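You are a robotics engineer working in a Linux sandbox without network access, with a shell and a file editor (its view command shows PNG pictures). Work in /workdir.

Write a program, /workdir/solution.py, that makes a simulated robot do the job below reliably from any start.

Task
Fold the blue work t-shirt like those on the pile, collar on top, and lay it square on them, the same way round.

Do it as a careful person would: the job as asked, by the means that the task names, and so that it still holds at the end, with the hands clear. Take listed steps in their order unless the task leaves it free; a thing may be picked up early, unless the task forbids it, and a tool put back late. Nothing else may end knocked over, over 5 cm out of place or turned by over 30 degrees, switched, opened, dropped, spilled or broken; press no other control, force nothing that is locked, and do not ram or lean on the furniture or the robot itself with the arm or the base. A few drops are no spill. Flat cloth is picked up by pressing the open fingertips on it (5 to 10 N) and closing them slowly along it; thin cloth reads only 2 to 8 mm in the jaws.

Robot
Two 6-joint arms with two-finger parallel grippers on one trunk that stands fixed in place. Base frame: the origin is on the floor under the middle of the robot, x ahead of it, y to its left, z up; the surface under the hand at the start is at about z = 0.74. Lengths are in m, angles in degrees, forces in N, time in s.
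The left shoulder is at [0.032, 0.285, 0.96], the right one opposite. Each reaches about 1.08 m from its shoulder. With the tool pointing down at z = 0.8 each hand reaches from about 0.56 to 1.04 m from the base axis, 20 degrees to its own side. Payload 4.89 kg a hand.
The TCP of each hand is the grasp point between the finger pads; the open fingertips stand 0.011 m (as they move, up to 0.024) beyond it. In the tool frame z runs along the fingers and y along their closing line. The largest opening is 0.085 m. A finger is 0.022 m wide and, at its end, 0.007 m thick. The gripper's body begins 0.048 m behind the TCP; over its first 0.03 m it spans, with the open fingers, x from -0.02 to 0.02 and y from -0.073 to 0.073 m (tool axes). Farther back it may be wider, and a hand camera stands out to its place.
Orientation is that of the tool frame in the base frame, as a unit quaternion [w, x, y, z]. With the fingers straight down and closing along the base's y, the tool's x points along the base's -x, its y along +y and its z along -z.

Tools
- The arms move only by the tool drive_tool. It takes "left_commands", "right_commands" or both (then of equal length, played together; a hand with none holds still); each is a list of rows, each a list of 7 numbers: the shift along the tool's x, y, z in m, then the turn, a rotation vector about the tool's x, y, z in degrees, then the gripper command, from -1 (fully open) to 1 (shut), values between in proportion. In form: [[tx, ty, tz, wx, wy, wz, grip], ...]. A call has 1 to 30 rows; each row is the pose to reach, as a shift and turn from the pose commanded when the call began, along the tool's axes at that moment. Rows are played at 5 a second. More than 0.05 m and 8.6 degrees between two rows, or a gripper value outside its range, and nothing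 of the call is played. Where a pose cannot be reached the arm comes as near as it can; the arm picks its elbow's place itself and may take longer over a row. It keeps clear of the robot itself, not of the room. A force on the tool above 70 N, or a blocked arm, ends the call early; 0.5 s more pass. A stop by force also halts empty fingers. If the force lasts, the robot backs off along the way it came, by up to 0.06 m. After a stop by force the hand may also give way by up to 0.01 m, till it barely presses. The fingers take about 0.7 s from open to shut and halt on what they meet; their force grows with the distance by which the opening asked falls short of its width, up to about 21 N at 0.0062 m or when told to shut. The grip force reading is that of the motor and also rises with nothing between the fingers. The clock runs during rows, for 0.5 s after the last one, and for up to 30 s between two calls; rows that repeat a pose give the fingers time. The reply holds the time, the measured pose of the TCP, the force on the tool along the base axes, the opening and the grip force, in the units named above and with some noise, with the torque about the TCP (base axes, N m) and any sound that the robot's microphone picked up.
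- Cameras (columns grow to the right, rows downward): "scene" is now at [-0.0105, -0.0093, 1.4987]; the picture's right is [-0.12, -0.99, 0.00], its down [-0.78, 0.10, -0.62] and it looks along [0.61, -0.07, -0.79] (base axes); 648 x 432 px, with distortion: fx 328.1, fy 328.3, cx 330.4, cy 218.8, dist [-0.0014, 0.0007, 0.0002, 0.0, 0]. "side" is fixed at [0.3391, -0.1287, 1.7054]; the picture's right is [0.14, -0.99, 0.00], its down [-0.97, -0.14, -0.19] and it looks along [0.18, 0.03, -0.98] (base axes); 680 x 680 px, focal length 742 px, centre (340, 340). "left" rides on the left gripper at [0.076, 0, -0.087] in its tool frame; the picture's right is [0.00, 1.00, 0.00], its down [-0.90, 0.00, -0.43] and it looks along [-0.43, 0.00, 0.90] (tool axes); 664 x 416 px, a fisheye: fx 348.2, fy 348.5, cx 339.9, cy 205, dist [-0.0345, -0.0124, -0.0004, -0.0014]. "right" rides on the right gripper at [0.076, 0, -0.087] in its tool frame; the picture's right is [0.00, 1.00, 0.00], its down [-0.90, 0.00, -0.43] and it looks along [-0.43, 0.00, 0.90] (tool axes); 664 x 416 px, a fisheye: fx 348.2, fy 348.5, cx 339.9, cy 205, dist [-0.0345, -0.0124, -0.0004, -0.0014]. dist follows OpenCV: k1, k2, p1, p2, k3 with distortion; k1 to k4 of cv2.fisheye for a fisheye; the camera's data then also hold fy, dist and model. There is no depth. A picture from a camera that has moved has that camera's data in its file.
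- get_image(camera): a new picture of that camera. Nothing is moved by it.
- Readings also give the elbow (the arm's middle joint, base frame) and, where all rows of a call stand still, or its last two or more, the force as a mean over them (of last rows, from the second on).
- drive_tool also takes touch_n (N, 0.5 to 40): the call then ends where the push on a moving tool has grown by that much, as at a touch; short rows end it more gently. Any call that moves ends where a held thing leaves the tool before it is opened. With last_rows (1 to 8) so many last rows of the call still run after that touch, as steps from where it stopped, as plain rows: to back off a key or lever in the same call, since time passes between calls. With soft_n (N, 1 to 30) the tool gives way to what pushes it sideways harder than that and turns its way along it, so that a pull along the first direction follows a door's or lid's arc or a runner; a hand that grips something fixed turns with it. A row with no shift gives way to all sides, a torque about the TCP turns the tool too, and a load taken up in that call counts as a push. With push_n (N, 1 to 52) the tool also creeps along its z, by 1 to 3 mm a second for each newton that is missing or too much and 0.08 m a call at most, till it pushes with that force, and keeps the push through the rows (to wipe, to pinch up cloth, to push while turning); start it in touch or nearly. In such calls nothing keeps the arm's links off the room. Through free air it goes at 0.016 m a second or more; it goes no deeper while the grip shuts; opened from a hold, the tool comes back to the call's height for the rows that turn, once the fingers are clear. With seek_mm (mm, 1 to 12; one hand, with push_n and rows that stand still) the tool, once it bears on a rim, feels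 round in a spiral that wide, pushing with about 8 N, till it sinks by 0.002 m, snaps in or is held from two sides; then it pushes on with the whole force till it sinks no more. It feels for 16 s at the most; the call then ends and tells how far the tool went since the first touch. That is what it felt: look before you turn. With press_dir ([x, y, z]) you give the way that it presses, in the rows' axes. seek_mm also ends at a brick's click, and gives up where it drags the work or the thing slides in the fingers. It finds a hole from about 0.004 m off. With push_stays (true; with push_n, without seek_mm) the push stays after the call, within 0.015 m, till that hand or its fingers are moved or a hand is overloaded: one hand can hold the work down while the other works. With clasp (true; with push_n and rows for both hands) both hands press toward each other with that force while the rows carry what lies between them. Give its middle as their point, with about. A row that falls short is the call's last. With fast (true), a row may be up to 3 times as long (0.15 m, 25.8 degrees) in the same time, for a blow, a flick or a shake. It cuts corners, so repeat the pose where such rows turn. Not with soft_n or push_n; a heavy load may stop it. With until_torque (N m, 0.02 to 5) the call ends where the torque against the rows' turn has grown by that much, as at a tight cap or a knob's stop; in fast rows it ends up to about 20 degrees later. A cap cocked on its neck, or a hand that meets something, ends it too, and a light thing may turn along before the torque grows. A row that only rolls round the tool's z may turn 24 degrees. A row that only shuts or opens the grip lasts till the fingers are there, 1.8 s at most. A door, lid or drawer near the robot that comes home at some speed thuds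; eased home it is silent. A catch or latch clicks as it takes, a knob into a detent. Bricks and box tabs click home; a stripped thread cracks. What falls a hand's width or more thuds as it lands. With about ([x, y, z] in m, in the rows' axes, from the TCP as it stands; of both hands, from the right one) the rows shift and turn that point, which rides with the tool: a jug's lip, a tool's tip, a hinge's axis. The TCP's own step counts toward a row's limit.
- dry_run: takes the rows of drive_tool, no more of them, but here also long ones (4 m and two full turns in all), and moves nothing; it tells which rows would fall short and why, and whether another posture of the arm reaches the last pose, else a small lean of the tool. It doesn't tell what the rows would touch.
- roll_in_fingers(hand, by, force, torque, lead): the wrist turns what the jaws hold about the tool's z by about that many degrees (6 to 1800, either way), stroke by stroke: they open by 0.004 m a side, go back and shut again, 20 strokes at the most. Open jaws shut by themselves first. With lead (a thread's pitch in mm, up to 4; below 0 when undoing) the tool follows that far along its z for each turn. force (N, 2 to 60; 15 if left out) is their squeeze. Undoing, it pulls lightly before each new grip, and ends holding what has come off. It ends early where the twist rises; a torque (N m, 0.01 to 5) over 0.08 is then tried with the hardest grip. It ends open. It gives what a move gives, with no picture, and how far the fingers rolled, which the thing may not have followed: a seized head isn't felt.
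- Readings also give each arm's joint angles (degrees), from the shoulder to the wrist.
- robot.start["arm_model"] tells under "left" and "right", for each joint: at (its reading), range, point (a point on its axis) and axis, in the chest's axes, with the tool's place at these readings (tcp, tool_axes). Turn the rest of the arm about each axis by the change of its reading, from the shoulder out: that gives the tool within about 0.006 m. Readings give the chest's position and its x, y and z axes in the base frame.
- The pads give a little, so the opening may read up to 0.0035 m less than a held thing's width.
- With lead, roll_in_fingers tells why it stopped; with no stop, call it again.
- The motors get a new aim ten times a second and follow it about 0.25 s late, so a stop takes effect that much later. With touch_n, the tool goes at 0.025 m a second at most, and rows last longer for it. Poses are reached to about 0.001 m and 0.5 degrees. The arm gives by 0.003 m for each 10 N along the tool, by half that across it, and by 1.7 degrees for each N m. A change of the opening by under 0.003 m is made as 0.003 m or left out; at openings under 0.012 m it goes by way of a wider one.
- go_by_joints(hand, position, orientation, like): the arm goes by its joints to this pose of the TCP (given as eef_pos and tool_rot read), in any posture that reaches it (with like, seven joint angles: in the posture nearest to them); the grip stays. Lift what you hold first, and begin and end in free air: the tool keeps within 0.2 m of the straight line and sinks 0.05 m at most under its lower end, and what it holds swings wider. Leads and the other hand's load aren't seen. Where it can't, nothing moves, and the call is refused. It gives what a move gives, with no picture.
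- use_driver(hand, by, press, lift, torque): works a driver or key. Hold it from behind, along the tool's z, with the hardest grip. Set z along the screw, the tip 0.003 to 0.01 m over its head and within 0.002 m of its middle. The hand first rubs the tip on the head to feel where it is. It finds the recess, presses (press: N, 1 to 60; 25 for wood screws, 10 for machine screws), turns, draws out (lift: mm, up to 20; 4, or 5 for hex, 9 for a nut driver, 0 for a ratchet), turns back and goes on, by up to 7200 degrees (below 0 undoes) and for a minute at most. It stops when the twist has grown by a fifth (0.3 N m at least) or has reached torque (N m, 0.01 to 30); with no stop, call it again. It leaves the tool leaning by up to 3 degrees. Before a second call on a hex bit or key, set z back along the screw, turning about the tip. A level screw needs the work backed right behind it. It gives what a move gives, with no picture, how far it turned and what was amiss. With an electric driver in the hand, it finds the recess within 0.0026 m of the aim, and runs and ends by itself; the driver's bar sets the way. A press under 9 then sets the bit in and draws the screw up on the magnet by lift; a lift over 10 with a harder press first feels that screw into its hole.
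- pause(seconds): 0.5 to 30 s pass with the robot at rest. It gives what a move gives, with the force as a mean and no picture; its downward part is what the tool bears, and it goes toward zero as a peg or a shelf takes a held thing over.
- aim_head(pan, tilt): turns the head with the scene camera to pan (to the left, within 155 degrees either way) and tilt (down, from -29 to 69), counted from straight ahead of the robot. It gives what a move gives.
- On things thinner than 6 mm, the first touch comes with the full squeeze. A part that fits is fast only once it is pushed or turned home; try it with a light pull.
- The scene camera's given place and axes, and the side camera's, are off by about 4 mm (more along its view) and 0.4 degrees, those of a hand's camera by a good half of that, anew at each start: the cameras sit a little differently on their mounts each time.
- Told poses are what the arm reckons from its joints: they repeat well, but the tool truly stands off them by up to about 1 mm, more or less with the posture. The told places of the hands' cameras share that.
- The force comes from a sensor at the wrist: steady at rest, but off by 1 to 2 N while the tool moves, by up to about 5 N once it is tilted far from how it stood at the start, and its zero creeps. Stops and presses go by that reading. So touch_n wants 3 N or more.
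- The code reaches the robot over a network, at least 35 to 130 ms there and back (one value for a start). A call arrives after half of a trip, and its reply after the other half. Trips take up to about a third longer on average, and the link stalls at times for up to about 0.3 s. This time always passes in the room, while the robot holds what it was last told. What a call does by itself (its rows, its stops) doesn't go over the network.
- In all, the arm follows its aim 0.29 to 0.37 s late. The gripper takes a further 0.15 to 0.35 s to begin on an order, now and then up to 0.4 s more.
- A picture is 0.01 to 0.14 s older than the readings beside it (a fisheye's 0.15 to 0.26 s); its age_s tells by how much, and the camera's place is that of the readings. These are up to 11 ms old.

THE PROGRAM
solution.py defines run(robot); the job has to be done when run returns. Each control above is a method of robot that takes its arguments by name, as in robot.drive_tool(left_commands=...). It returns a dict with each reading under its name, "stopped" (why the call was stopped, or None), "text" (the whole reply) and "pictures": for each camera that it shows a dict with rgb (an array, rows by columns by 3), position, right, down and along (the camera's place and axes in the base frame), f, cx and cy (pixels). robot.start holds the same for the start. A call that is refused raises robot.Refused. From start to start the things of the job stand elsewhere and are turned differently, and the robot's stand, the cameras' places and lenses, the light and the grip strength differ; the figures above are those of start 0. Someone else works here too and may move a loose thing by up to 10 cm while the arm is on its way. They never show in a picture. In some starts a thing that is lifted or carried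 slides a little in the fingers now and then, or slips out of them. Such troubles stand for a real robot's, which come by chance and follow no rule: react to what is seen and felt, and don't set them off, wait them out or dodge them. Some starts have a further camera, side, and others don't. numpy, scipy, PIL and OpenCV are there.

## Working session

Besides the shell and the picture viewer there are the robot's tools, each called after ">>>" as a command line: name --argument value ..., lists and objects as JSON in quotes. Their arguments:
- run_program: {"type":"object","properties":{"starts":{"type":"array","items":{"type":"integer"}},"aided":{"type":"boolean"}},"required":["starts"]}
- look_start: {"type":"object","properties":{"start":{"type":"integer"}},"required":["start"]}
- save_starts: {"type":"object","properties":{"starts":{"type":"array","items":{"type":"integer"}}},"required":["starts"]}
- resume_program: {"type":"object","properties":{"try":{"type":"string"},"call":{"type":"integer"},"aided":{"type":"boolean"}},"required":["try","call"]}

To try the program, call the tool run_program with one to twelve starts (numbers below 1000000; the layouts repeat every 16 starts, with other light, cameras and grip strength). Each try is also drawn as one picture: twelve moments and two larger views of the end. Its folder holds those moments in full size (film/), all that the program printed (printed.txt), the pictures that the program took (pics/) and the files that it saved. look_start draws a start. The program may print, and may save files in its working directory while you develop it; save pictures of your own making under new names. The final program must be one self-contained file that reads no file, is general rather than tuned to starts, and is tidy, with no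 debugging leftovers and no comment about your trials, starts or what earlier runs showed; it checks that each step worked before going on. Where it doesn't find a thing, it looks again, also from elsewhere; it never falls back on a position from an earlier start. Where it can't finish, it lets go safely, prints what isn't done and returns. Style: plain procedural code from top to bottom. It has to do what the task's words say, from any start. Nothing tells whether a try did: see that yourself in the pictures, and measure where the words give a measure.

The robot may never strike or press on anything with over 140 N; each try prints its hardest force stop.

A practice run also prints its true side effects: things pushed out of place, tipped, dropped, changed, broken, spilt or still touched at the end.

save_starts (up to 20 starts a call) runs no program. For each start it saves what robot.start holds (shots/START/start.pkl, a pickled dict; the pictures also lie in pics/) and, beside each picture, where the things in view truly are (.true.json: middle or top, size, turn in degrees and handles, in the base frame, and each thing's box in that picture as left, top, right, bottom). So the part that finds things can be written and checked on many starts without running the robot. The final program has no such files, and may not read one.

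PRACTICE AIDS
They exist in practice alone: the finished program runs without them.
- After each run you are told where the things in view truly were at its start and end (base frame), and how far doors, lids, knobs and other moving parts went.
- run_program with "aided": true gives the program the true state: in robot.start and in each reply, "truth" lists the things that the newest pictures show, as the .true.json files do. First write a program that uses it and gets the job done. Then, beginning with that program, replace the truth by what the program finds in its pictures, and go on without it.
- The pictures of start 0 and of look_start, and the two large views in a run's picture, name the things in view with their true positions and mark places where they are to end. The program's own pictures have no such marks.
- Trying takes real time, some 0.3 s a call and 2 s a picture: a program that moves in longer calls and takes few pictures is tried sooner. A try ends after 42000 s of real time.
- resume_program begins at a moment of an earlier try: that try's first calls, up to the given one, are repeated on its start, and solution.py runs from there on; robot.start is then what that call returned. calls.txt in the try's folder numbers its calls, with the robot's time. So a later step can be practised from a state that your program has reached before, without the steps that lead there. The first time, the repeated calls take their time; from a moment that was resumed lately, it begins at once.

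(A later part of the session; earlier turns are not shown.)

```bash
cd /workdir && wc -l main.py && cmp main.py old/main035.py && sed -n 1,420p main.py
```

```text
1609 main.py
"""Fold the loose t-shirt and lay it on the pile.

The hands pass the shirt from hold to hold till it lies flat with its print down, fold in its sides, fold the hem
up to the shoulders and let the packet down on the pile with the collar on top. A pile that only one hand can
reach is pushed nearer for that and put back afterwards. A result that is not neat is taken up and done again.
"""
import time, pickle  #dbg
from itertools import islice, product

import cv2
import numpy as np
from numpy.linalg import norm
from scipy import ndimage
from scipy.spatial.transform import Rotation

HANDS = ("left", "right")
OTHER = {"left": "right", "right": "left"}
OUT = {"left": 1.0, "right": -1.0}
UP = np.array([0.0, 0.0, 1.0])
TIME_LIMIT = 1700
TIME_LIMIT = 800  #dbg

# The robot: the arms' links and feet, the head, and how far up the fingers cloth is held.
UPPER, FORE, OFFSET, WRIST, TOOL = 0.425, 0.392, 0.127, 0.1, 0.242
FOOT = {"left": np.array([0.06, 0.42, 0.96]), "right": np.array([0.06, -0.42, 0.96])}
HEAD = np.array([-0.03, 0.0, 1.48])
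BITE = 0.011
LEFT_HAND_LEAST_Y = -0.25

# The bench, and the cells into which pictures of it are drawn.
TABLE = 0.74
CELL = 0.003
GRID = np.stack(np.meshgrid(np.arange(0.1, 1.6, CELL), np.arange(-1.4, 1.3, CELL), indexing="ij"), -1)

# Half of the flat shirt's outline from the middle of the neck to the middle of the hem: across, down from the top.
PATTERN = np.array([(0, 0.018), (0.025, 0.016), (0.05, 0.01), (0.072, 0), (0.21, 0.064), (0.372, 0.155), (0.3, 0.277),
                    (0.24, 0.262), (0.238, 0.675), (0, 0.675)])
HALF_BODY, LENGTH = PATTERN[-2]
SLEEVE_TIP = PATTERN[5]
COLLAR_DEPTH = 0.105

# A folded shirt, and by how much a neat one may differ from it.
FOLDED_WIDTH, FOLDED_LENGTH = 0.286, 0.372
PILE_TOP = TABLE + 0.04
NEAT = 0.025

# The sides are folded in somewhat farther than on the pile, since they widen again while the shirt hangs.
STRIP = 0.264
SIDE_FOLD = STRIP / 2 + 0.002
HEM_BELOW_TOP = 0.035
FOLD_GRIP = STRIP / 2 - 0.036

# The search radius of a target that may as well be an edge as a corner.
ANY_TIP = 0.1

# The robot, its latest readings and what has been found out so far.
S = {}


class Trouble(Exception):
    """A step did not work."""


def note(*a):  #dbg
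    with open("log.txt", "a") as f:  #dbg
        print(*[np.round(x, 3).tolist() if isinstance(x, (np.ndarray, float)) else x for x in a], file=f)  #dbg
def save(name, im):  #dbg
    S["n"] = S.get("n", 0) + 1  #dbg
    cv2.imwrite(f"d{S['n']:03d}_{name}.png", im)  #dbg
def watch_hands(name):  #dbg
    for h in HANDS: save(h + "_" + name, picture(h)["rgb"][..., ::-1])  #dbg
def watch(name, point):  #dbg
    save("head_" + name, head_picture(point)["rgb"][..., ::-1])  #dbg
def topview(name, pic, marks=(), lines=(), z=TABLE + 0.004, other=None):  #dbg
    G = GRID[:400, 130:830]; im, best = np.zeros(G.shape[:2] + (3,), "u1"), np.full(G.shape[:2], 99.0)  #dbg
    for q in [pic] + [other] * (other is not None):  #dbg
        u, v, ok = project(q, level(G, z)); u[~ok] = -9  #dbg
        cost = norm(level(G, z) - q["position"], axis=-1) + 100 * ~ok + 5 * cv2.remap(q["arms"], u.astype("f4"), v.astype("f4"), cv2.INTER_NEAREST)  #dbg
        im[cost < best] = cv2.remap(q["rgb"][..., ::-1].copy(), u.astype("f4"), v.astype("f4"), cv2.INTER_LINEAR)[cost < best]; best = np.minimum(best, cost)  #dbg
    px = lambda m: (int(cell_of(m)[1]) - 130, int(cell_of(m)[0]))  #dbg
    for m in marks: cv2.circle(im, px(m), 3, (0, 0, 255), 1)  #dbg
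    for l in lines: cv2.polylines(im, [np.array([px(m) for m in l], np.int32)], True, (0, 255, 255), 1)  #dbg
    save(name, im[::-1, ::-1])  #dbg
# ---------------------------------------------------------------- geometry

def unit(v):
    v = np.asarray(v, float)
    return v / (norm(v) + 1e-12)


def heading(deg):
    return np.array([np.cos(np.radians(deg)), np.sin(np.radians(deg))])


def bearing(v):
    return float(np.degrees(np.arctan2(v[1], v[0])))


def wrap(deg, period=360.0):
    return (deg + period / 2) % period - period / 2


def leftward(v):
    return np.array([-v[1], v[0]])


def at(xy, z):
    return np.array([xy[0], xy[1], z])


def level(xy, z):
    return np.concatenate([xy, np.full(xy.shape[:-1] + (1,), z)], -1)


def turned(axis, deg):
    return Rotation.from_rotvec(unit(axis) * np.radians(deg)).as_matrix()


def placed(points, fit):
    """Points (across, along) on the bench for a fit: x and y of their origin and the bearing of along.

    A shirt's fit runs from the middle of its top to the hem, the pile's from its middle to the collar."""
    points, along = np.asarray(points, float), heading(fit[2])
    return np.asarray(fit[:2]) + points[..., :1] * leftward(along) + points[..., 1:] * along


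def placed_row(first, last, fit, count=12):
    return placed(np.linspace(first, last, count), fit)


def along_line(corners, spacing):
    """Evenly spaced points on a chain of straight lines."""
    lengths = np.concatenate([[0], np.cumsum(norm(np.diff(corners, axis=0), axis=1))])
    s = np.linspace(0, lengths[-1], int(lengths[-1] / spacing) + 1)
    return np.stack([np.interp(s, lengths, corners[:, k]) for k in (0, 1)], -1)


def crossing(first, second):
    """Where two lines (point, direction) meet."""
    return first[0] + first[1] * np.linalg.solve(np.column_stack([first[1], -second[1]]), second[0] - first[0])[0]


def farthest(points, way, depth=0.012):
    """The tip of a patch of points in a direction."""
    along = points @ way
    return points[(along > along.max() - depth) & (norm(points - points[along.argmax()], axis=1) < 0.04)].mean(0)


def box_of(points):
    """Middle, long axis, length and width of the smallest rectangle round some points."""
    middle, size, angle = cv2.minAreaRect(np.asarray(points, np.float32))
    return np.array(middle, float), heading(angle + (90 if size[0] < size[1] else 0)), max(size), min(size)


# ---------------------------------------------------------------- the arms

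def down(yaw=0.0, tilt=0.0):
    """Tool pointing down, jaws closing across the heading yaw, fingers tilted toward that heading."""
    return turned(UP, yaw) @ turned([0, -1, 0], tilt) @ np.diag([-1.0, 1.0, -1.0])


def yaw_of(R):
    return bearing(R[:, 1]) - 90


def fingertip(width):
    """How far the fingertips stand beyond the TCP at this opening."""
    return np.sqrt(0.0572 ** 2 - (width / 2 - 0.0049) ** 2) - 0.0326


def posture(hand, p, R):
    """Joint places of an arm for a tool pose; span is the distance from shoulder to wrist."""
    wrist = np.asarray(p) - TOOL * R[:, 2]
    d = wrist - FOOT[hand]
    pan = np.arctan2(d[1], d[0]) + OUT[hand] * np.arcsin(OFFSET / max(np.hypot(d[0], d[1]), OFFSET))
    ahead = np.array([np.cos(pan), np.sin(pan), 0.0])
    across = np.cross(UP, ahead)
    link = unit(np.cross(R[:, 2], across))
    cuff = wrist - WRIST * link
    r, h = (cuff - FOOT[hand]) @ ahead, cuff[2] - FOOT[hand][2]
    span = np.hypot(r, h)
    rise = np.arctan2(h, r) + np.arccos(np.clip((UPPER ** 2 + span ** 2 - FORE ** 2) / (2 * UPPER * span), -1, 1))
    roll = np.degrees(np.arctan2(-R[:, 0] @ np.cross(link, R[:, 2]), -R[:, 0] @ link))
    return {"span": span, "roll": roll, "wrist": wrist, "cuff": cuff, "inward": -OUT[hand] * across,
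            "elbow": FOOT[hand] + UPPER * (np.cos(rise) * ahead + np.sin(rise) * UP)}


def limbs(hand, p, R, width):
    """The arm as capsules (end, end, radius): four of the fingers, three of the hand, then on to the foot."""
    a = posture(hand, p, R)
    side, foot, elbow, cuff = a["inward"], FOOT[hand], a["elbow"], a["cuff"]
    half, z = width / 2, R[:, 2]
    parts = []
    for y in (R[:, 1], -R[:, 1]):
        parts += [(p + y * (half + 0.004) + z * (fingertip(width) - 0.006), p + y * (half + 0.008) - z * 0.02, 0.015),
                  (p + y * (half + 0.015) - z * 0.03, p + y * (half / 2 + 0.03) - z * 0.08, 0.024)]
    return parts + [(p - z * 0.07, p - z * 0.1, 0.035), (p - z * 0.095, p - z * 0.095 + R[:, 0] * 0.08, 0.026),
                    (a["wrist"] - z * 0.02, p - z * 0.09, 0.052), (cuff, a["wrist"], 0.06),
                    (cuff - side * OFFSET, cuff + side * 0.02, 0.058), (elbow, cuff - side * OFFSET, 0.058),
                    (elbow + side * 0.16, elbow, 0.075), (foot + side * 0.138, elbow + side * 0.131, 0.066),
                    (foot, foot + side * 0.17, 0.075), (foot - UP * 0.15, foot, 0.08)]


def beads(parts):
    """Capsules as rows of spheres: x, y, z, radius."""
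    return np.array([[*(a + (b - a) * s), r] for a, b, r in parts
                     for s in np.linspace(0, 1, int(norm(b - a) / (0.6 * r)) + 2)])


def gap(a, b):
    """The least room between two sets of spheres."""
    return float((norm(a[:, None, :3] - b[None, :, :3], axis=-1) - a[:, None, 3] - b[None, :, 3]).min())


def reaches(hand, p, R, floor=TABLE):
    """Whether an arm can take a pose with its hand above the floor and its links clear of pile, walls and trunk."""
    a = posture(hand, p, R)
    if not (0.175 <= a["span"] <= 0.803 and abs(a["roll"]) < 168):
        return False
    back, right = S["bench"].get("back", np.inf), S["bench"].get("right", -np.inf)
    for k, (*ends, radius) in enumerate(limbs(hand, p, R, 0.045)[4:10]):
        lowest = floor + 0.006 if k < 3 else PILE_TOP + 0.02
        if any(min(z - lowest, back - 0.02 - x, y - right, np.hypot(x, y) - 0.08) < radius for x, y, z in ends):
            return False
    return True


def leaned(hand, p, R, limit=90):
    """R leaned away from the arm's foot just as far as it takes to reach p; None where p is out of reach."""
    axis = np.cross(at(np.asarray(p) - FOOT[hand], 0), UP)
    for angle in sorted(range(-30, limit + 1, 2), key=abs):
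        if reaches(hand, p, turned(axis, angle) @ R):
            return turned(axis, angle) @ R
    return None


def spot(hand, p, yaw=0.0):
    """A pose at p with the tool as upright as the arm's reach allows, drawn in where p is too far."""
    p = np.asarray(p, float)
    for _ in range(60):
        R = leaned(hand, p, down(yaw))
        if R is not None:
            return p, R
        p = p + 0.01 * unit(FOOT[hand] + [0.45, 0, 0] - p)
    raise Trouble("a place is out of reach")


def park(hand):
    """A pose beside the work from which the arm hides little of the bench."""
    return (*spot(hand, [0.42, 0.62 if hand == "left" else -0.4, 1.05]), 0.045)


def best_pair(options, width, before):
    """Of each hand's options (cost, place, turn) the cheapest two that keep the arms apart, or None.

    They also have to keep apart at the poses that the function before gives for them."""
    arms = {}
    pairs = product(*([(h, k) for k in range(len(options[h]))] for h in HANDS))
    for pair in sorted(pairs, key=lambda keys: sum(options[h][k][0] for h, k in keys)):
        for h, k in pair:
            if (h, k) not in arms:
                _, p, R = options[h][k]
                arms[h, k] = [beads(limbs(h, *one, width)) for one in ((p, R), before(h, p, R))]
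        if all(gap(a, b) > 0.02 for a, b in zip(arms[pair[0]], arms[pair[1]])):
            return {h: options[h][k][1:] for h, k in pair}
    return None


# ---------------------------------------------------------------- readings

def take(reply):
    """Keep the readings of a reply."""
    if "left_eef_pos" in reply:
        S["now"] = reply
    return reply


def time_left():
    return TIME_LIMIT - S["now"]["time_s"]


def pose(hand):
    w, x, y, z = S["now"][hand + "_tool_rot"]
    return np.array(S["now"][hand + "_eef_pos"], float), Rotation.from_quat([x, y, z, w]).as_matrix()


def fingertips(hand):
    p, R = pose(hand)
    return p + R[:, 2] * fingertip(0.0)


def held_point(hand):
    """Where the fingertips would be if the tool stood upright about the cloth between the pads."""
    return fingertips(hand) - BITE * (pose(hand)[1][:, 2] + UP)


def in_hand():
    """Where the hands hold the cloth over the bench, and how the tools are turned."""
    return {h: held_point(h)[:2] for h in HANDS}, {h: pose(h)[1] for h in HANDS}


def opening(hand):
    return S["now"][hand + "_grip_width"]


def holds(hand):
    return S["jaw"][hand] == 0 and opening(hand) > 0.0012


def both_hold():
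    return all(holds(h) for h in HANDS)


def tension():
    """The force with which the cloth draws the hands toward each other."""
    return (S["now"]["right_wrist_force"][1] - S["now"]["left_wrist_force"][1]) / 2


# ---------------------------------------------------------------- motion

def commands(hand, path):
    """Rows (place, turn, opening) as the robot takes them: from the tool's present pose."""
    p0, R0 = pose(hand)
    found, last = [], np.zeros(3)
    for p, R, width in path:
        spin = Rotation.from_matrix(R0.T @ R).as_rotvec(degrees=True)
        last = spin - 360 * unit(spin) if norm(spin - last) > 180 else spin
        found.append([float(v) for v in (*R0.T @ (p - p0), *last, np.clip(1 - 2 * width / 0.085, -1, 1))])
    return found


def play(paths, **options):
    """Play rows (place, turn, opening) for one or both hands; returns why it stopped, if it did."""
    for first in range(0, len(next(iter(paths.values()))), 30):
        parts = {h: path[first:first + 30] for h, path in paths.items()}
        t0 = time.time()  #dbg
        reply = take(S["robot"].drive_tool(**{h + "_commands": commands(h, parts[h]) for h in parts}, **options))
        S["jaw"].update({h: part[-1][2] for h, part in parts.items()})
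        extra = [l for l in reply["text"].split("\n") if l and not l.startswith(("left_", "right_", "time_s", "chest", "head", "left joints", "right joints", "truth"))]  #dbg
        if extra: note("   >>", " / ".join(extra)[:300])  #dbg
        note(f"t={reply['time_s']:.1f} n={len(next(iter(parts.values())))} real={time.time() - t0:.0f}", *[f"| {h[0]} {np.round(reply[h+'_eef_pos'],3)} F{reply[h+'_wrist_force']} w={reply[h+'_grip_width']}" for h in HANDS])  #dbg
        if reply["stopped"]:
            return reply["stopped"]
        if any(norm(pose(h)[0] - part[-1][0]) > 0.015 for h, part in parts.items()):
            return "fell short"
    return None


def spin_between(hand, p0, R0, p, R):
    """The turn from one pose to another, the long way round where the short one passes the wrist's stop."""
    spin = Rotation.from_matrix(R0.T @ R).as_rotvec()
    first, middle, last = (posture(hand, p0 + (p - p0) * s, R0 @ Rotation.from_rotvec(spin * s).as_matrix())["roll"]
                           for s in (0, 0.5, 1))
    return spin - 2 * np.pi * unit(spin) if abs(middle - (first + last) / 2) > 130 else spin


def rows(ways, step):
    """Rows from the present poses through waypoints (place, turn[, opening]), the hands in step."""
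    last = {h: pose(h) for h in ways}
    width = dict(S["jaw"])
    paths = {h: [] for h in ways}
    for k in range(len(next(iter(ways.values())))):
        legs, count = {}, 1
        for h, way in ways.items():
            (p0, R0), (p, R) = last[h], way[k][:2]
            width[h] = way[k][2] if len(way[k]) > 2 else width[h]
            spin = spin_between(h, p0, R0, p, R)
            count = max(count, int(np.ceil(max(norm(p - p0) / step, np.degrees(norm(spin)) / max(7.8, 170 * step)))))
            legs[h], last[h] = (p0, R0, p, spin), (p, R)
        for h, (p0, R0, p, spin) in legs.items():
            paths[h] += [(p0 + (p - p0) * s, R0 @ Rotation.from_rotvec(spin * s).as_matrix(), width[h])
                         for s in np.arange(1, count + 1) / count]
    return paths


def move(ways, step=0.045, rest=0, **options):
    """Go through waypoints in rows of this length and wait there for some rows; returns why it stopped, if it did."""
    paths = {h: path + path[-1:] * rest for h, path in rows(ways, step).items()}
    why = play(paths, **options, **({"fast": True} if step > 0.046 else {}))
    if why and (why == "fell short" or "left the tool" in why):
        why = play(rows({h: way[-1:] for h, way in ways.items()}, min(step, 0.045)), **options)
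    return why


def room_along(ways):
    """The least room between the arms on the way through waypoints for both hands."""
    paths = rows(ways, 0.05)
    return min(gap(beads(limbs("left", *a)), beads(limbs("right", *b))) for a, b in zip(paths["left"], paths["right"]))


def risen(hand, height):
    """The pose of a hand that is drawn back along its fingers till it is so high above the bench."""
    p, R = pose(hand)
    high = p + R[:, 2] * max(TABLE + height - p[2], 0) / min(R[2, 2], -0.5)
    turn = leaned(hand, high, R)
    return high, R if turn is None else turn


def travel(goals, clear=0.12, rest=1):
    """Raise open hands clear of the cloth and take them to their goals (place, turn, opening), the arms apart."""
    options = {}
    for h in HANDS:
        firsts = risen(h, clear), risen(h, clear - 0.04)
        if h in goals:
            options[h] = [[first, via, goals[h]] for first in firsts for via in (goals[h], first, park(h))]
        else:
            options[h] = [[pose(h)] * 3] + [[first, park(h), park(h)] for first in firsts if not holds(h)]
    best, most = None, -np.inf
    for ks in sorted(product(*(range(len(options[h])) for h in HANDS)), key=sum):
        ways = {h: options[h][k][:3 if any(ks) else 2] for h, k in zip(HANDS, ks)}
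        room = room_along(ways)
        if room > most + 0.002:
            best, most = {h: ways[h] for h, k in zip(HANDS, ks) if k or h in goals}, room
        if most > 0.015:
            break
    if most <= 0.015 or any(ks): note("travel", ks, most)  #dbg
    if most < min(0.002, room_along({h: [pose(h)] for h in HANDS}) - 0.002):
        raise Trouble("the arms are in each other's way")
    return move(best, step=0.08, rest=rest)
```

```bash
cd /workdir && sed -n 420,860p main.py
```

```text
def set_jaws(hands, width):
    play({h: [(*pose(h), width)] for h in hands})


def let_go(hands):
    if any(S["jaw"][h] < 0.02 for h in hands):
        set_jaws(hands, 0.045)


def withdraw(hands):
    """Open, rise clear of the cloth and go aside."""
    let_go(hands)
    travel({h: park(h) for h in hands}, 0.16, 0)


def carrying(tips, turns, toward, wish=0, floor=TABLE, banks=60, last=None):
    """Poses that bring both shut hands' held points to these places, coming from the last ones, or None.

    The tools keep these turns but for a lean toward a direction, as near the wish as reach and room allow.
    A lean to the side twists the cloth in the jaws; it comes last, and goes no farther than banks."""
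    def halfway(h, p, R):
        return ((p + last[h][0]) / 2, Rotation.from_matrix([R, last[h][1]]).mean().as_matrix()) if last else (p, R)

    def gets_there(h, p, R):
        if R[2, 2] > -0.3 or not reaches(h, p, R, floor):
            return False
        way = [posture(h, *one) for one in (last[h] if last else (p, R), halfway(h, p, R), (p, R))]
        return way[1]["span"] < 0.81 and np.ptp([a["roll"] for a in way]) < 150

    toward, options = at(toward, 0), {}
    for h in HANDS:
        if norm(tips[h] - FOOT[h]) > 1.14:
            return None
        leans = []
        for lean, bank in product(range(-60, 71, 10), range(-banks, banks + 1, 10)):
            R = turned(np.cross(UP, toward), lean) @ turned(toward, bank) @ turns[h]
            change = np.degrees(np.arccos(min(R[:, 2] @ last[h][1][:, 2], 1))) if last else 0
            p = tips[h] + BITE * UP - R[:, 2] * (fingertip(0.0) - BITE)
            leans.append((abs(lean - wish) + bank ** 2 / 2 + change / 2, p, R))
        options[h] = list(islice((o for o in sorted(leans, key=lambda o: o[0]) if gets_there(h, *o[1:])), 40))
    return best_pair(options, 0.03, halfway)


def route(start, stations):
    """Both hands' poses from the start's through stations that are given as for carrying; None if there is no way."""
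    poses = [start]
    for station in stations:
        poses.append(carrying(*station, last=poses[-1]))
        if poses[-1] is None:
            return None
    return {h: [both[h] for both in poses[1:]] for h in HANDS}


def carry(stations, step=0.045, rest=0):
    """Take both hands through these stations; they have to get there and still hold the cloth."""
    ways = route({h: pose(h) for h in HANDS}, stations)
    if ways is None:
        raise Trouble("a place is out of reach")
    if move(ways, step, rest) or not both_hold():
        raise Trouble("the cloth was lost on the way")


# ---------------------------------------------------------------- pictures

def project(pic, points):
    """The columns and rows at which a picture shows points of the room, and whether it does."""
    d = (points - np.asarray(pic["position"])).astype(np.float32)
    x, y, z = (d @ np.asarray(pic[k], np.float32) for k in ("right", "down", "along"))
    k = pic.get("dist")
    if pic.get("model") == "fisheye":
        r = np.hypot(x, y) + 1e-9
        t = np.arctan2(r, z)
        s = t * np.polyval([k[3], k[2], k[1], k[0], 1], t * t) / r
        u, v, ok = x * s, y * s, t < 0.98
    else:
        u, v = x / np.maximum(z, 0.02), y / np.maximum(z, 0.02)
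        r2 = u * u + v * v
        ok = (z > 0.02) & (r2 < 4)
        if k is not None:
            s = np.polyval([k[4], k[1], k[0], 1], r2)
            u, v = (u * s + 2 * k[2] * u * v + k[3] * (r2 + 2 * u * u),
                    v * s + k[2] * (r2 + 2 * v * v) + 2 * k[3] * u * v)
    u, v = u * pic["f"] + pic["cx"], v * pic.get("fy", pic["f"]) + pic["cy"]
    height, width = pic["rgb"].shape[:2]
    return u, v, ok & (u >= 1) & (v >= 1) & (u <= width - 2) & (v <= height - 2)


def rays(pic, u, v):
    """The directions in which pixels look."""
    x, y = (u - pic["cx"]) / pic["f"], (v - pic["cy"]) / pic.get("fy", pic["f"])
    z = np.ones_like(x)
    if pic.get("model") == "fisheye":
        k, t = pic["dist"], np.linspace(0, 1.4, 200)
        r = np.hypot(x, y) + 1e-9
        t = np.interp(r, t * np.polyval([k[3], k[2], k[1], k[0], 1], t * t), t)
        x, y, z = x / r * np.sin(t), y / r * np.sin(t), np.cos(t)
    d = np.stack([x, y, z], -1) @ np.array([pic["right"], pic["down"], pic["along"]])
    return d / norm(d, axis=-1, keepdims=True)


def behind_arms(pic, camera):
    """The pixels that show the robot's own arms."""
    height, width = pic["rgb"].shape[:2]
    d = rays(pic, *np.meshgrid(np.arange(1.5, width, 4), np.arange(1.5, height, 4))).astype(np.float32)
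    hit = np.zeros(d.shape[:2], bool)
    for hand in HANDS:
        parts = limbs(hand, *pose(hand), opening(hand))
        for bead in beads(parts[:5] if hand == camera else parts):
            c = (bead[:3] - pic["position"]).astype(np.float32)
            hit |= d @ c > np.sqrt(max(c @ c - bead[3] ** 2, 0))
    return cv2.resize(hit.astype(np.uint8), (width, height), interpolation=cv2.INTER_NEAREST)


def picture(camera, reply=None):
    """A picture with its blue cloth and the arms marked, and its tones: lightness, green over red, blue over green."""
    reply = reply or take(S["robot"].get_image(camera=camera))
    for t in reply.get("truth", []):  #dbg
        if t["name"].startswith("blue"): S["truth"] = t; note("   truth", camera, t.get("own_corners"), t.get("neck"), t.get("lies_open"), t.get("top_z"))  #dbg
    S["piletruth"] = [(t["centre"], t["yaw"] + 90) for t in reply.get("truth", []) if t["name"].startswith("folded")]  #dbg
    pic = dict(reply["pictures"][camera])
    tone = np.log(cv2.GaussianBlur(pic["rgb"].astype(np.float32), (0, 0), 0.9) + 4)
    blue, green = tone[..., 2] - tone[..., 1], tone[..., 1] - tone[..., 0]
    cloth = ((blue - 0.6 * green > 0.08) & (blue > 0.11)).astype(np.uint8)
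    cloth = cv2.morphologyEx(cloth, cv2.MORPH_OPEN, np.ones((3, 3), np.uint8))
    pic["cloth"] = ndimage.binary_fill_holes(cloth).astype(np.uint8)
    pic["arms"] = behind_arms(pic, camera)
    pic["tone"] = np.stack([tone[..., 1], green, blue], -1)
    S["pk"] = S.get("pk", 0) + 1; pickle.dump({"now": {k: v for k, v in S["now"].items() if k not in ("pictures", "truth", "text")}, "camera": camera, "pile": S["pile"], "bench": S["bench"], "truth": S.get("truth"), "pos": pic["position"], "piletruth": S.get("piletruth"), "pic": {**reply["pictures"][camera], "rgb": cv2.imencode(".png", pic["rgb"])[1]}}, open(f"p{S['pk']:03d}_{camera}.pkl", "wb")); note("   pic", S["pk"], camera); S["dbgpic"] = pic  #dbg
    return pic


def head_picture(point):
    """A picture by the head as it looks at a point."""
    d = np.asarray(point, float) - HEAD
    pan, tilt = bearing(d), float(np.clip(np.degrees(np.arctan2(-d[2], np.hypot(d[0], d[1]))), -25, 68))
    if S["gaze"] is None or norm(S["gaze"] - [pan, tilt]) > 4:
        take(S["robot"].aim_head(pan=pan, tilt=tilt))
        S["gaze"] = np.array([pan, tilt])
    return picture("scene")


def lookup(pic, points):
    """For a sheet of points in the room: where the picture shows cloth, where it shows anything, and the tones."""
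    u, v, ok = project(pic, points)
    u, v = u.astype(np.float32), v.astype(np.float32)
    seen = ok & (cv2.remap(pic["arms"] * 255, u, v, cv2.INTER_LINEAR) == 0)
    cloth = seen & (cv2.remap(pic["cloth"] * 255, u, v, cv2.INTER_LINEAR) > 127)
    return cloth, seen, cv2.remap(pic["tone"], u, v, cv2.INTER_LINEAR)


def blobs(mask, least):
    """The filled patches of a mask with at least so many cells, largest first."""
    labels, count = ndimage.label(ndimage.binary_fill_holes(mask))
    sizes = np.bincount(labels.ravel(), minlength=count + 1)
    return [labels == k for k in np.argsort(-sizes) if k and sizes[k] >= least]


def grown(mask, cells):
    return cv2.dilate(mask.astype(np.uint8), cv2.getStructuringElement(cv2.MORPH_ELLIPSE, (2 * cells + 1,) * 2)) > 0


def cell_of(xy):
    cell = np.round((np.asarray(xy)[:2] - GRID[0, 0]) / CELL).astype(int)
    return tuple(np.clip(cell, 0, np.array(GRID.shape[:2]) - 1))


def print_on(cloth, seen, tone):
    """The cells of the light print within a patch of cloth."""
    inner = ~grown(~cloth, 3) & seen
    return inner & (tone[..., 0] > np.median(tone[..., 0][cloth]) + 0.55)


def outline(patch):
    """Evenly spaced points round a patch of cells."""
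    contours = cv2.findContours(patch.astype(np.uint8), cv2.RETR_EXTERNAL, cv2.CHAIN_APPROX_NONE)[0]
    contour = max(contours, key=len)[:, 0]
    points = ndimage.gaussian_filter1d(GRID[contour[:, 1], contour[:, 0]], 1.0, axis=0, mode="wrap")
    return along_line(np.concatenate([points, points[:1]]), 0.004)[:-1]


def bends(edge):
    """The angle by which an outline turns at each point, positive at outer corners."""
    before, after = edge - np.roll(edge, 5, 0), np.roll(edge, -5, 0) - edge
    return np.degrees(np.arctan2(before[:, 0] * after[:, 1] - before[:, 1] * after[:, 0], (before * after).sum(1)))


def edge_scan(pic, starts, way, z=TABLE + 0.004, reach=0.2):
    """Where lines from these points along way leave the cloth; lines that the picture does not settle are dropped."""
    steps = np.arange(0, reach + 0.03, 0.001)
    cloth, seen, _ = lookup(pic, level(starts[:, None] + steps[:, None] * way, z))
    bare = ndimage.minimum_filter1d(~cloth, 31, axis=1, origin=-15)
    bare &= ndimage.minimum_filter1d(seen, 11, axis=1, origin=-5)
    ends = bare.argmax(1)
    good = bare.any(1) & (ends > 3) & cloth[np.arange(len(starts)), ends - 2]
    return (starts + steps[ends, None] * way)[good]


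def edge_line(points, way):
    """A straight line through most of these points, running along way: (point, direction)."""
    if len(points) < 4:
        raise Trouble("an edge of the cloth is not in sight")
    s, d = points @ way, points @ leftward(way)
    i, j = np.triu_indices(len(s), len(s) // 3)
    slope = np.median((d[j] - d[i]) / (s[j] - s[i]))
    return way * s.mean() + leftward(way) * np.median(d - slope * (s - s.mean())), unit(way + slope * leftward(way))


# ---------------------------------------------------------------- the bench and what is on it

def bench_edges(pic, seed):
    """Keep the first long, straight colour edges in each direction from a point on the bench."""
    cloth, seen, tone = lookup(pic, level(GRID, TABLE))
    tone = cv2.GaussianBlur(tone * np.float32([1, 4, 2]), (0, 0), 1)
    tone[grown(cloth | ~seen, 7)] = np.nan
    i, j = cell_of(seed)
    bands = tone[:, max(j - 100, 0):j + 100], tone[max(i - 50, 0):i + 130].transpose(1, 0, 2)
    for name, axis, way in (("front", 0, -1), ("back", 0, 1), ("right", 1, -1), ("left", 1, 1)):
        jumps = norm(bands[axis][6:] - bands[axis][:-6], axis=-1)
        strong = np.nan_to_num(jumps) > 0.22
        valid = np.isfinite(jumps).sum(1)
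        edge = (valid > 30) & (strong.sum(1) > np.maximum(0.6 * valid, 0 if name == "left" else 50))
        order = np.arange((i, j)[axis], len(jumps)) if way > 0 else np.arange((i, j)[axis] - 6, -1, -1)
        blind = np.cumsum(valid[order] <= 30) * CELL
        found = order[edge[order] & (blind < 0.03)]
        if len(found):
            value = GRID[0, 0, axis] + (found[0] + 3 + 2 * way) * CELL
            S["bench"][name] = (min if way > 0 else max)(value, S["bench"].get(name, value))


def pile_fit(patch, views):
    """The pile's fit; the yellow of the print lies toward the collar from the white."""
    def print_seen(view):
        return print_on(patch, *view[1:]).sum() if (view[1] & patch).sum() > 0.7 * patch.sum() else 0

    middle, axis = box_of(GRID[patch])[:2]
    _, seen, tone = max(views, key=print_seen)
    light = print_on(patch, seen, tone)
    if light.sum() < 20:
        return None
    blue = tone[..., 2][light]
    lead = -np.mean((blue - blue.mean()) * (GRID[light] @ axis))
    note("lead", lead, light.sum())  #dbg
    return np.array([*middle, bearing(axis * np.sign(lead))])


def survey():
    """Find the bench's edges, the pile and the loose shirt; returns the place of the shirt."""
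    start = S["robot"].start
    pics = [picture(camera, start) for camera in ("scene", "left", "right") if camera in start["pictures"]]
    scenes = pics[:1]
    ways = {"left": [park("left")], "right": [(*spot("right", [0.5, -0.3, 1.2]), 0.045)]}
    for attempt in range(6):
        move(ways)
        scenes += [head_picture([0.7, y, TABLE]) for y in (0.4, -0.35)]
        pics += scenes[-2:] + [picture("right")]
        views = [lookup(pic, level(GRID, TABLE + 0.02)) for pic in pics]
        seen = np.any([v[1] for v in views], 0)
        cloth = seen & np.all([v[0] | ~v[1] for v in views], 0)
        found = blobs(cloth, 0.004 / CELL ** 2)
        whole = [b for b in found if (grown(b, 3) & ~seen).sum() < 60 and b.sum() * CELL ** 2 > 0.02]
        fill = [b.sum() * CELL ** 2 / np.prod(box_of(GRID[b])[2:]) for b in whole]
        note("survey", [(np.round(GRID[b].mean(0), 3).tolist(), round(b.sum() * CELL ** 2, 3)) for b in found], np.array(fill))  #dbg
        if len(whole) >= 2 and max(fill) > 0.85:
            S["pile"] = pile_fit(whole.pop(int(np.argmax(fill))), views)
            heap = GRID[whole[0]].mean(0)
            for pic in scenes:
                bench_edges(pic, heap)
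            note("pile", S["pile"], "bench", {k: round(float(v), 3) for k, v in S["bench"].items()})  #dbg
            if S["pile"] is not None and {"front", "back", "left"} <= set(S["bench"]):
                return heap
        unseen = [grown(b, 3) & ~seen for b in found]
        unseen = [GRID[u].mean(0) for u in unseen if u.sum() >= 60]
        goal = unseen[0] if unseen else np.array([0.55, (-0.6, 0.0)[attempt % 2]])
        ways = {"right": [spot("right", at(goal + [0.05, 0], 1.15))],
                "left": [spot("left", [0.55, (0.3, 0.7)[attempt % 2], 1.1])]}
        if attempt == 2:
            pics = []
    raise Trouble("the shirt, the pile and the bench were not all found")


def left_end(pile):
    return placed([FOLDED_WIDTH / 2, 0], pile)[1] + FOLDED_LENGTH / 2 * abs(heading(pile[2])[1])


def work_y(span):
    """Where along the bench something so wide lies clear of the pile and best in reach of both hands."""
    return float(max(min(0.0, S["bench"]["left"] - 0.1 - span / 2), left_end(S["pile"]) + 0.04 + span / 2))


def work_x():
    """How far ahead both hands work best on a shirt with its sides folded in."""
    return max(S["bench"]["front"] + FOLDED_WIDTH / 2 + 0.025, 0.61)


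def on_pile(xy):
    """The places on the bench that the pile covers or hides from the head."""
    d, axis = xy - S["pile"][:2], heading(S["pile"][2])
    along, across = np.abs(d @ axis - 0.03), np.abs(d @ leftward(axis) + 0.02)
    return (along < FOLDED_LENGTH / 2 + 0.06) & (across < FOLDED_WIDTH / 2 + 0.05)


def on_bench(xy):
    """The places on the bench, or just beside it, where the loose shirt may show."""
    bench, x, y = S["bench"], xy[..., 0], xy[..., 1]
    return (x > bench["front"] - 0.1) & (x < bench["back"] + 0.2) & (y < bench["left"] + 0.05) & ~on_pile(xy)


def shirt_in(pic):
    """The shirt's patch on the bench (or None), the cells that the picture shows, and their tones."""
    cloth, seen, tone = lookup(pic, level(GRID, TABLE + 0.004))
    free = on_bench(GRID)
    found = blobs(cloth & free, 0.004 / CELL ** 2)
    return (found[0] if found else None), seen & free, tone


def see_shirt():
    """The shirt's patch on the bench as the head sees it, and the cells that it sees."""
    for aside in (0.0, 0.4, -0.4):
        shirt, seen, _ = shirt_in(head_picture(at(S["shirt"] + [0, aside], TABLE)))
        if shirt is not None:
            S["shirt"] = GRID[shirt].mean(0)
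            return shirt, seen
    S["may be on pile"] = True
    raise Trouble("the shirt is not in sight")


# ---------------------------------------------------------------- taking hold of cloth

def touching(xy, R, width, up):
    """The TCP's place when the lowest point of the fingertips is so far above the bench at xy."""
    return at(xy, TABLE + up + 0.011 * abs(R[2, 0])) - R[:, 2] * fingertip(width)


def toward_other(places):
    """For two hands at work close together, the way from each to the other; else nothing."""
    near = len(places) == 2 and norm(places["left"] - places["right"]) < 0.3
    return {h: unit(places[OTHER[h]] - places[h])[:2] if near else np.zeros(2) for h in places}


def grasps(hand, xy, yaw, leeway, either_way=True):
    """The options (cost, place, turn) to put both fingertips on the bench at xy, the jaws closing about across yaw."""
    pan, found = bearing(xy - FOOT[hand][:2]), []
    pan = pan + np.clip(wrap(yaw_of(pose(hand)[1]) - pan), -45, 45) if either_way else yaw
    for turn, tilt in product(range(-leeway, leeway + 1, 15), range(-40, 41, 10)):
        R = down(pan + wrap(yaw + turn - pan, 180), tilt)
        supported = xy[0] - 0.03 * abs(R[0, 1]) > S["bench"]["front"] + 0.005
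        if supported and all(reaches(hand, touching(xy, R, 0.04, up), R) for up in (0, 0.12)):
            found.append((abs(turn) + 1.2 * abs(tilt), touching(xy, R, 0.04, 0.03), R))
    return found


def grasp_goals(targets, leeway, way=None, yaw=None):
    """Places and turns of the tools for the targets (point, inward) at which the arms keep apart, or None."""
    least_x = S["bench"]["front"] + (0.018 if way is None else 0.037)
    places = {h: np.maximum(target[0], [least_x, -np.inf]) for h, target in targets.items()}
    options = {h: [(0, *pose(h))] for h in HANDS}
    for h, inner in toward_other(places).items():
        if way is None:
            options[h] = grasps(h, places[h] + 0.018 * inner, bearing(targets[h][1]), leeway)
        else:
            options[h] = grasps(h, places[h], bearing(way) + 90 if yaw is None else yaw, leeway, yaw is None)
    poses = best_pair(options, 0.045, lambda h, p, R: (p + 0.09 * UP * (h in targets), R))
    return poses and {h: (places[h], poses[h][1]) for h in targets}


def hover(goals, width):
    """Bring open hands above their goals (place, turn); returns why they stopped, if they did."""
    return travel({h: (touching(xy, R, width, 0.12), R, width) for h, (xy, R) in goals.items()})


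def pinch(goals, width, inner, raised=0.0):
    """Press the open fingertips on the cloth and close them along it; a hand's finger on its inner side stays put."""
    if move({h: [(touching(xy, R, width, up + raised), R, width) for up in (0.04, 0.008, 0.002, -0.001)]
             for h, (xy, R) in goals.items()}):
        return
    paths = {h: [] for h in goals}
    for s in (0.75, 0.5, 0.25, 0.0, 0.0) if any(inner[h].any() for h in goals) else (0.6, 0.0):
        for h, (xy, R) in goals.items():
            place = touching(xy + inner[h] * width * (1 - s) / 2, R, s * width, raised - 0.001 * (s > 0))
            paths[h].append((place, R, s * width))
    if play(paths):
        set_jaws(goals, 0.0)


def close_look(hand, point, inward, radius):
    """Where the hand's camera finds a target that was seen from afar: (point, inward) or None."""
    pic = picture(hand)
    if radius:
        steps = np.arange(-0.12, 0.12, 0.0015)
        area = point + np.stack(np.meshgrid(steps, steps, indexing="ij"), -1)
        near = (norm(area - point, axis=-1) < radius + 0.02) & (area[..., 0] > S["bench"]["front"])
        found = blobs(lookup(pic, level(area, TABLE + 0.004))[0] & near, 150)
        if found:
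            points = area[found[0]]
            end = farthest(points, -inward, 0.004)
            if norm(end - point) < radius:
                return end, unit(points[norm(points - end, axis=1) < 0.035].mean(0) - end)
        if radius < ANY_TIP:
            return None
    ends = edge_scan(pic, placed_row([-0.012, 0.06], [0.012, 0.06], [*point, bearing(inward)], 7), -inward, reach=0.11)
    return (np.median(ends, 0), inward) if len(ends) > 2 else None


def take_hold(targets, leeway=90, width=0.04, inset=0.014, way=None, yaw=None, least=0.0):
    """Pinch with each hand its target, at least so thick; returns whether that worked.

    A target is a point of the outline, the direction into the cloth, and a search radius for a corner or 0 for an
    edge. The jaws close along the edge, or along a given way into the cloth, which makes the pinch a hinge."""
    for deeper in (0.0, 0.004, 0.008):
        goals = grasp_goals(targets, leeway, way, yaw)
        if not goals:
            note("no grasp", targets)  #dbg
            return False
        let_go(targets)
        if hover(goals, max(width, 0.045)):
            return False
        found = {h: close_look(h, *target) for h, target in targets.items()}
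        for h in targets: note("target", h, *targets[h], "->", *(found[h] or ()))  #dbg
        if not all(found.values()):
            return False
        for h, (point, inward) in found.items():
            depth = inset + 0.004 * (targets[h][2] > 0) if way is None else inset / max(inward @ way, 0.7)
            found[h] = (point + inward * (depth + deeper), inward)
        goals = grasp_goals(found, leeway, way, yaw)
        if not goals:
            return False
        pinch(goals, width, toward_other({h: goals[h][0] for h in goals}) if way is None else dict.fromkeys(goals, way))
        targets = {h: target for h, target in targets.items() if not holds(h) or opening(h) < least}
        if not targets:
            return True
    return False


def set_free(way, width, sweep, sink=0.0, floor=TABLE):
    """Let go of a hinge: the fingers behind stay put as they open, then all sweep the cloth's end flat and rise."""
    tips, turns = {h: fingertips(h) for h in HANDS}, in_hand()[1]
    for length in sweep * np.array([1, 0.85, 0.7, 0.5]):
        places = {h: tips[h] + at(way * (width / 2 + length), 0) for h in HANDS}
        ends = carrying(places, turns, way, floor=floor, last={h: pose(h) for h in HANDS})
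```

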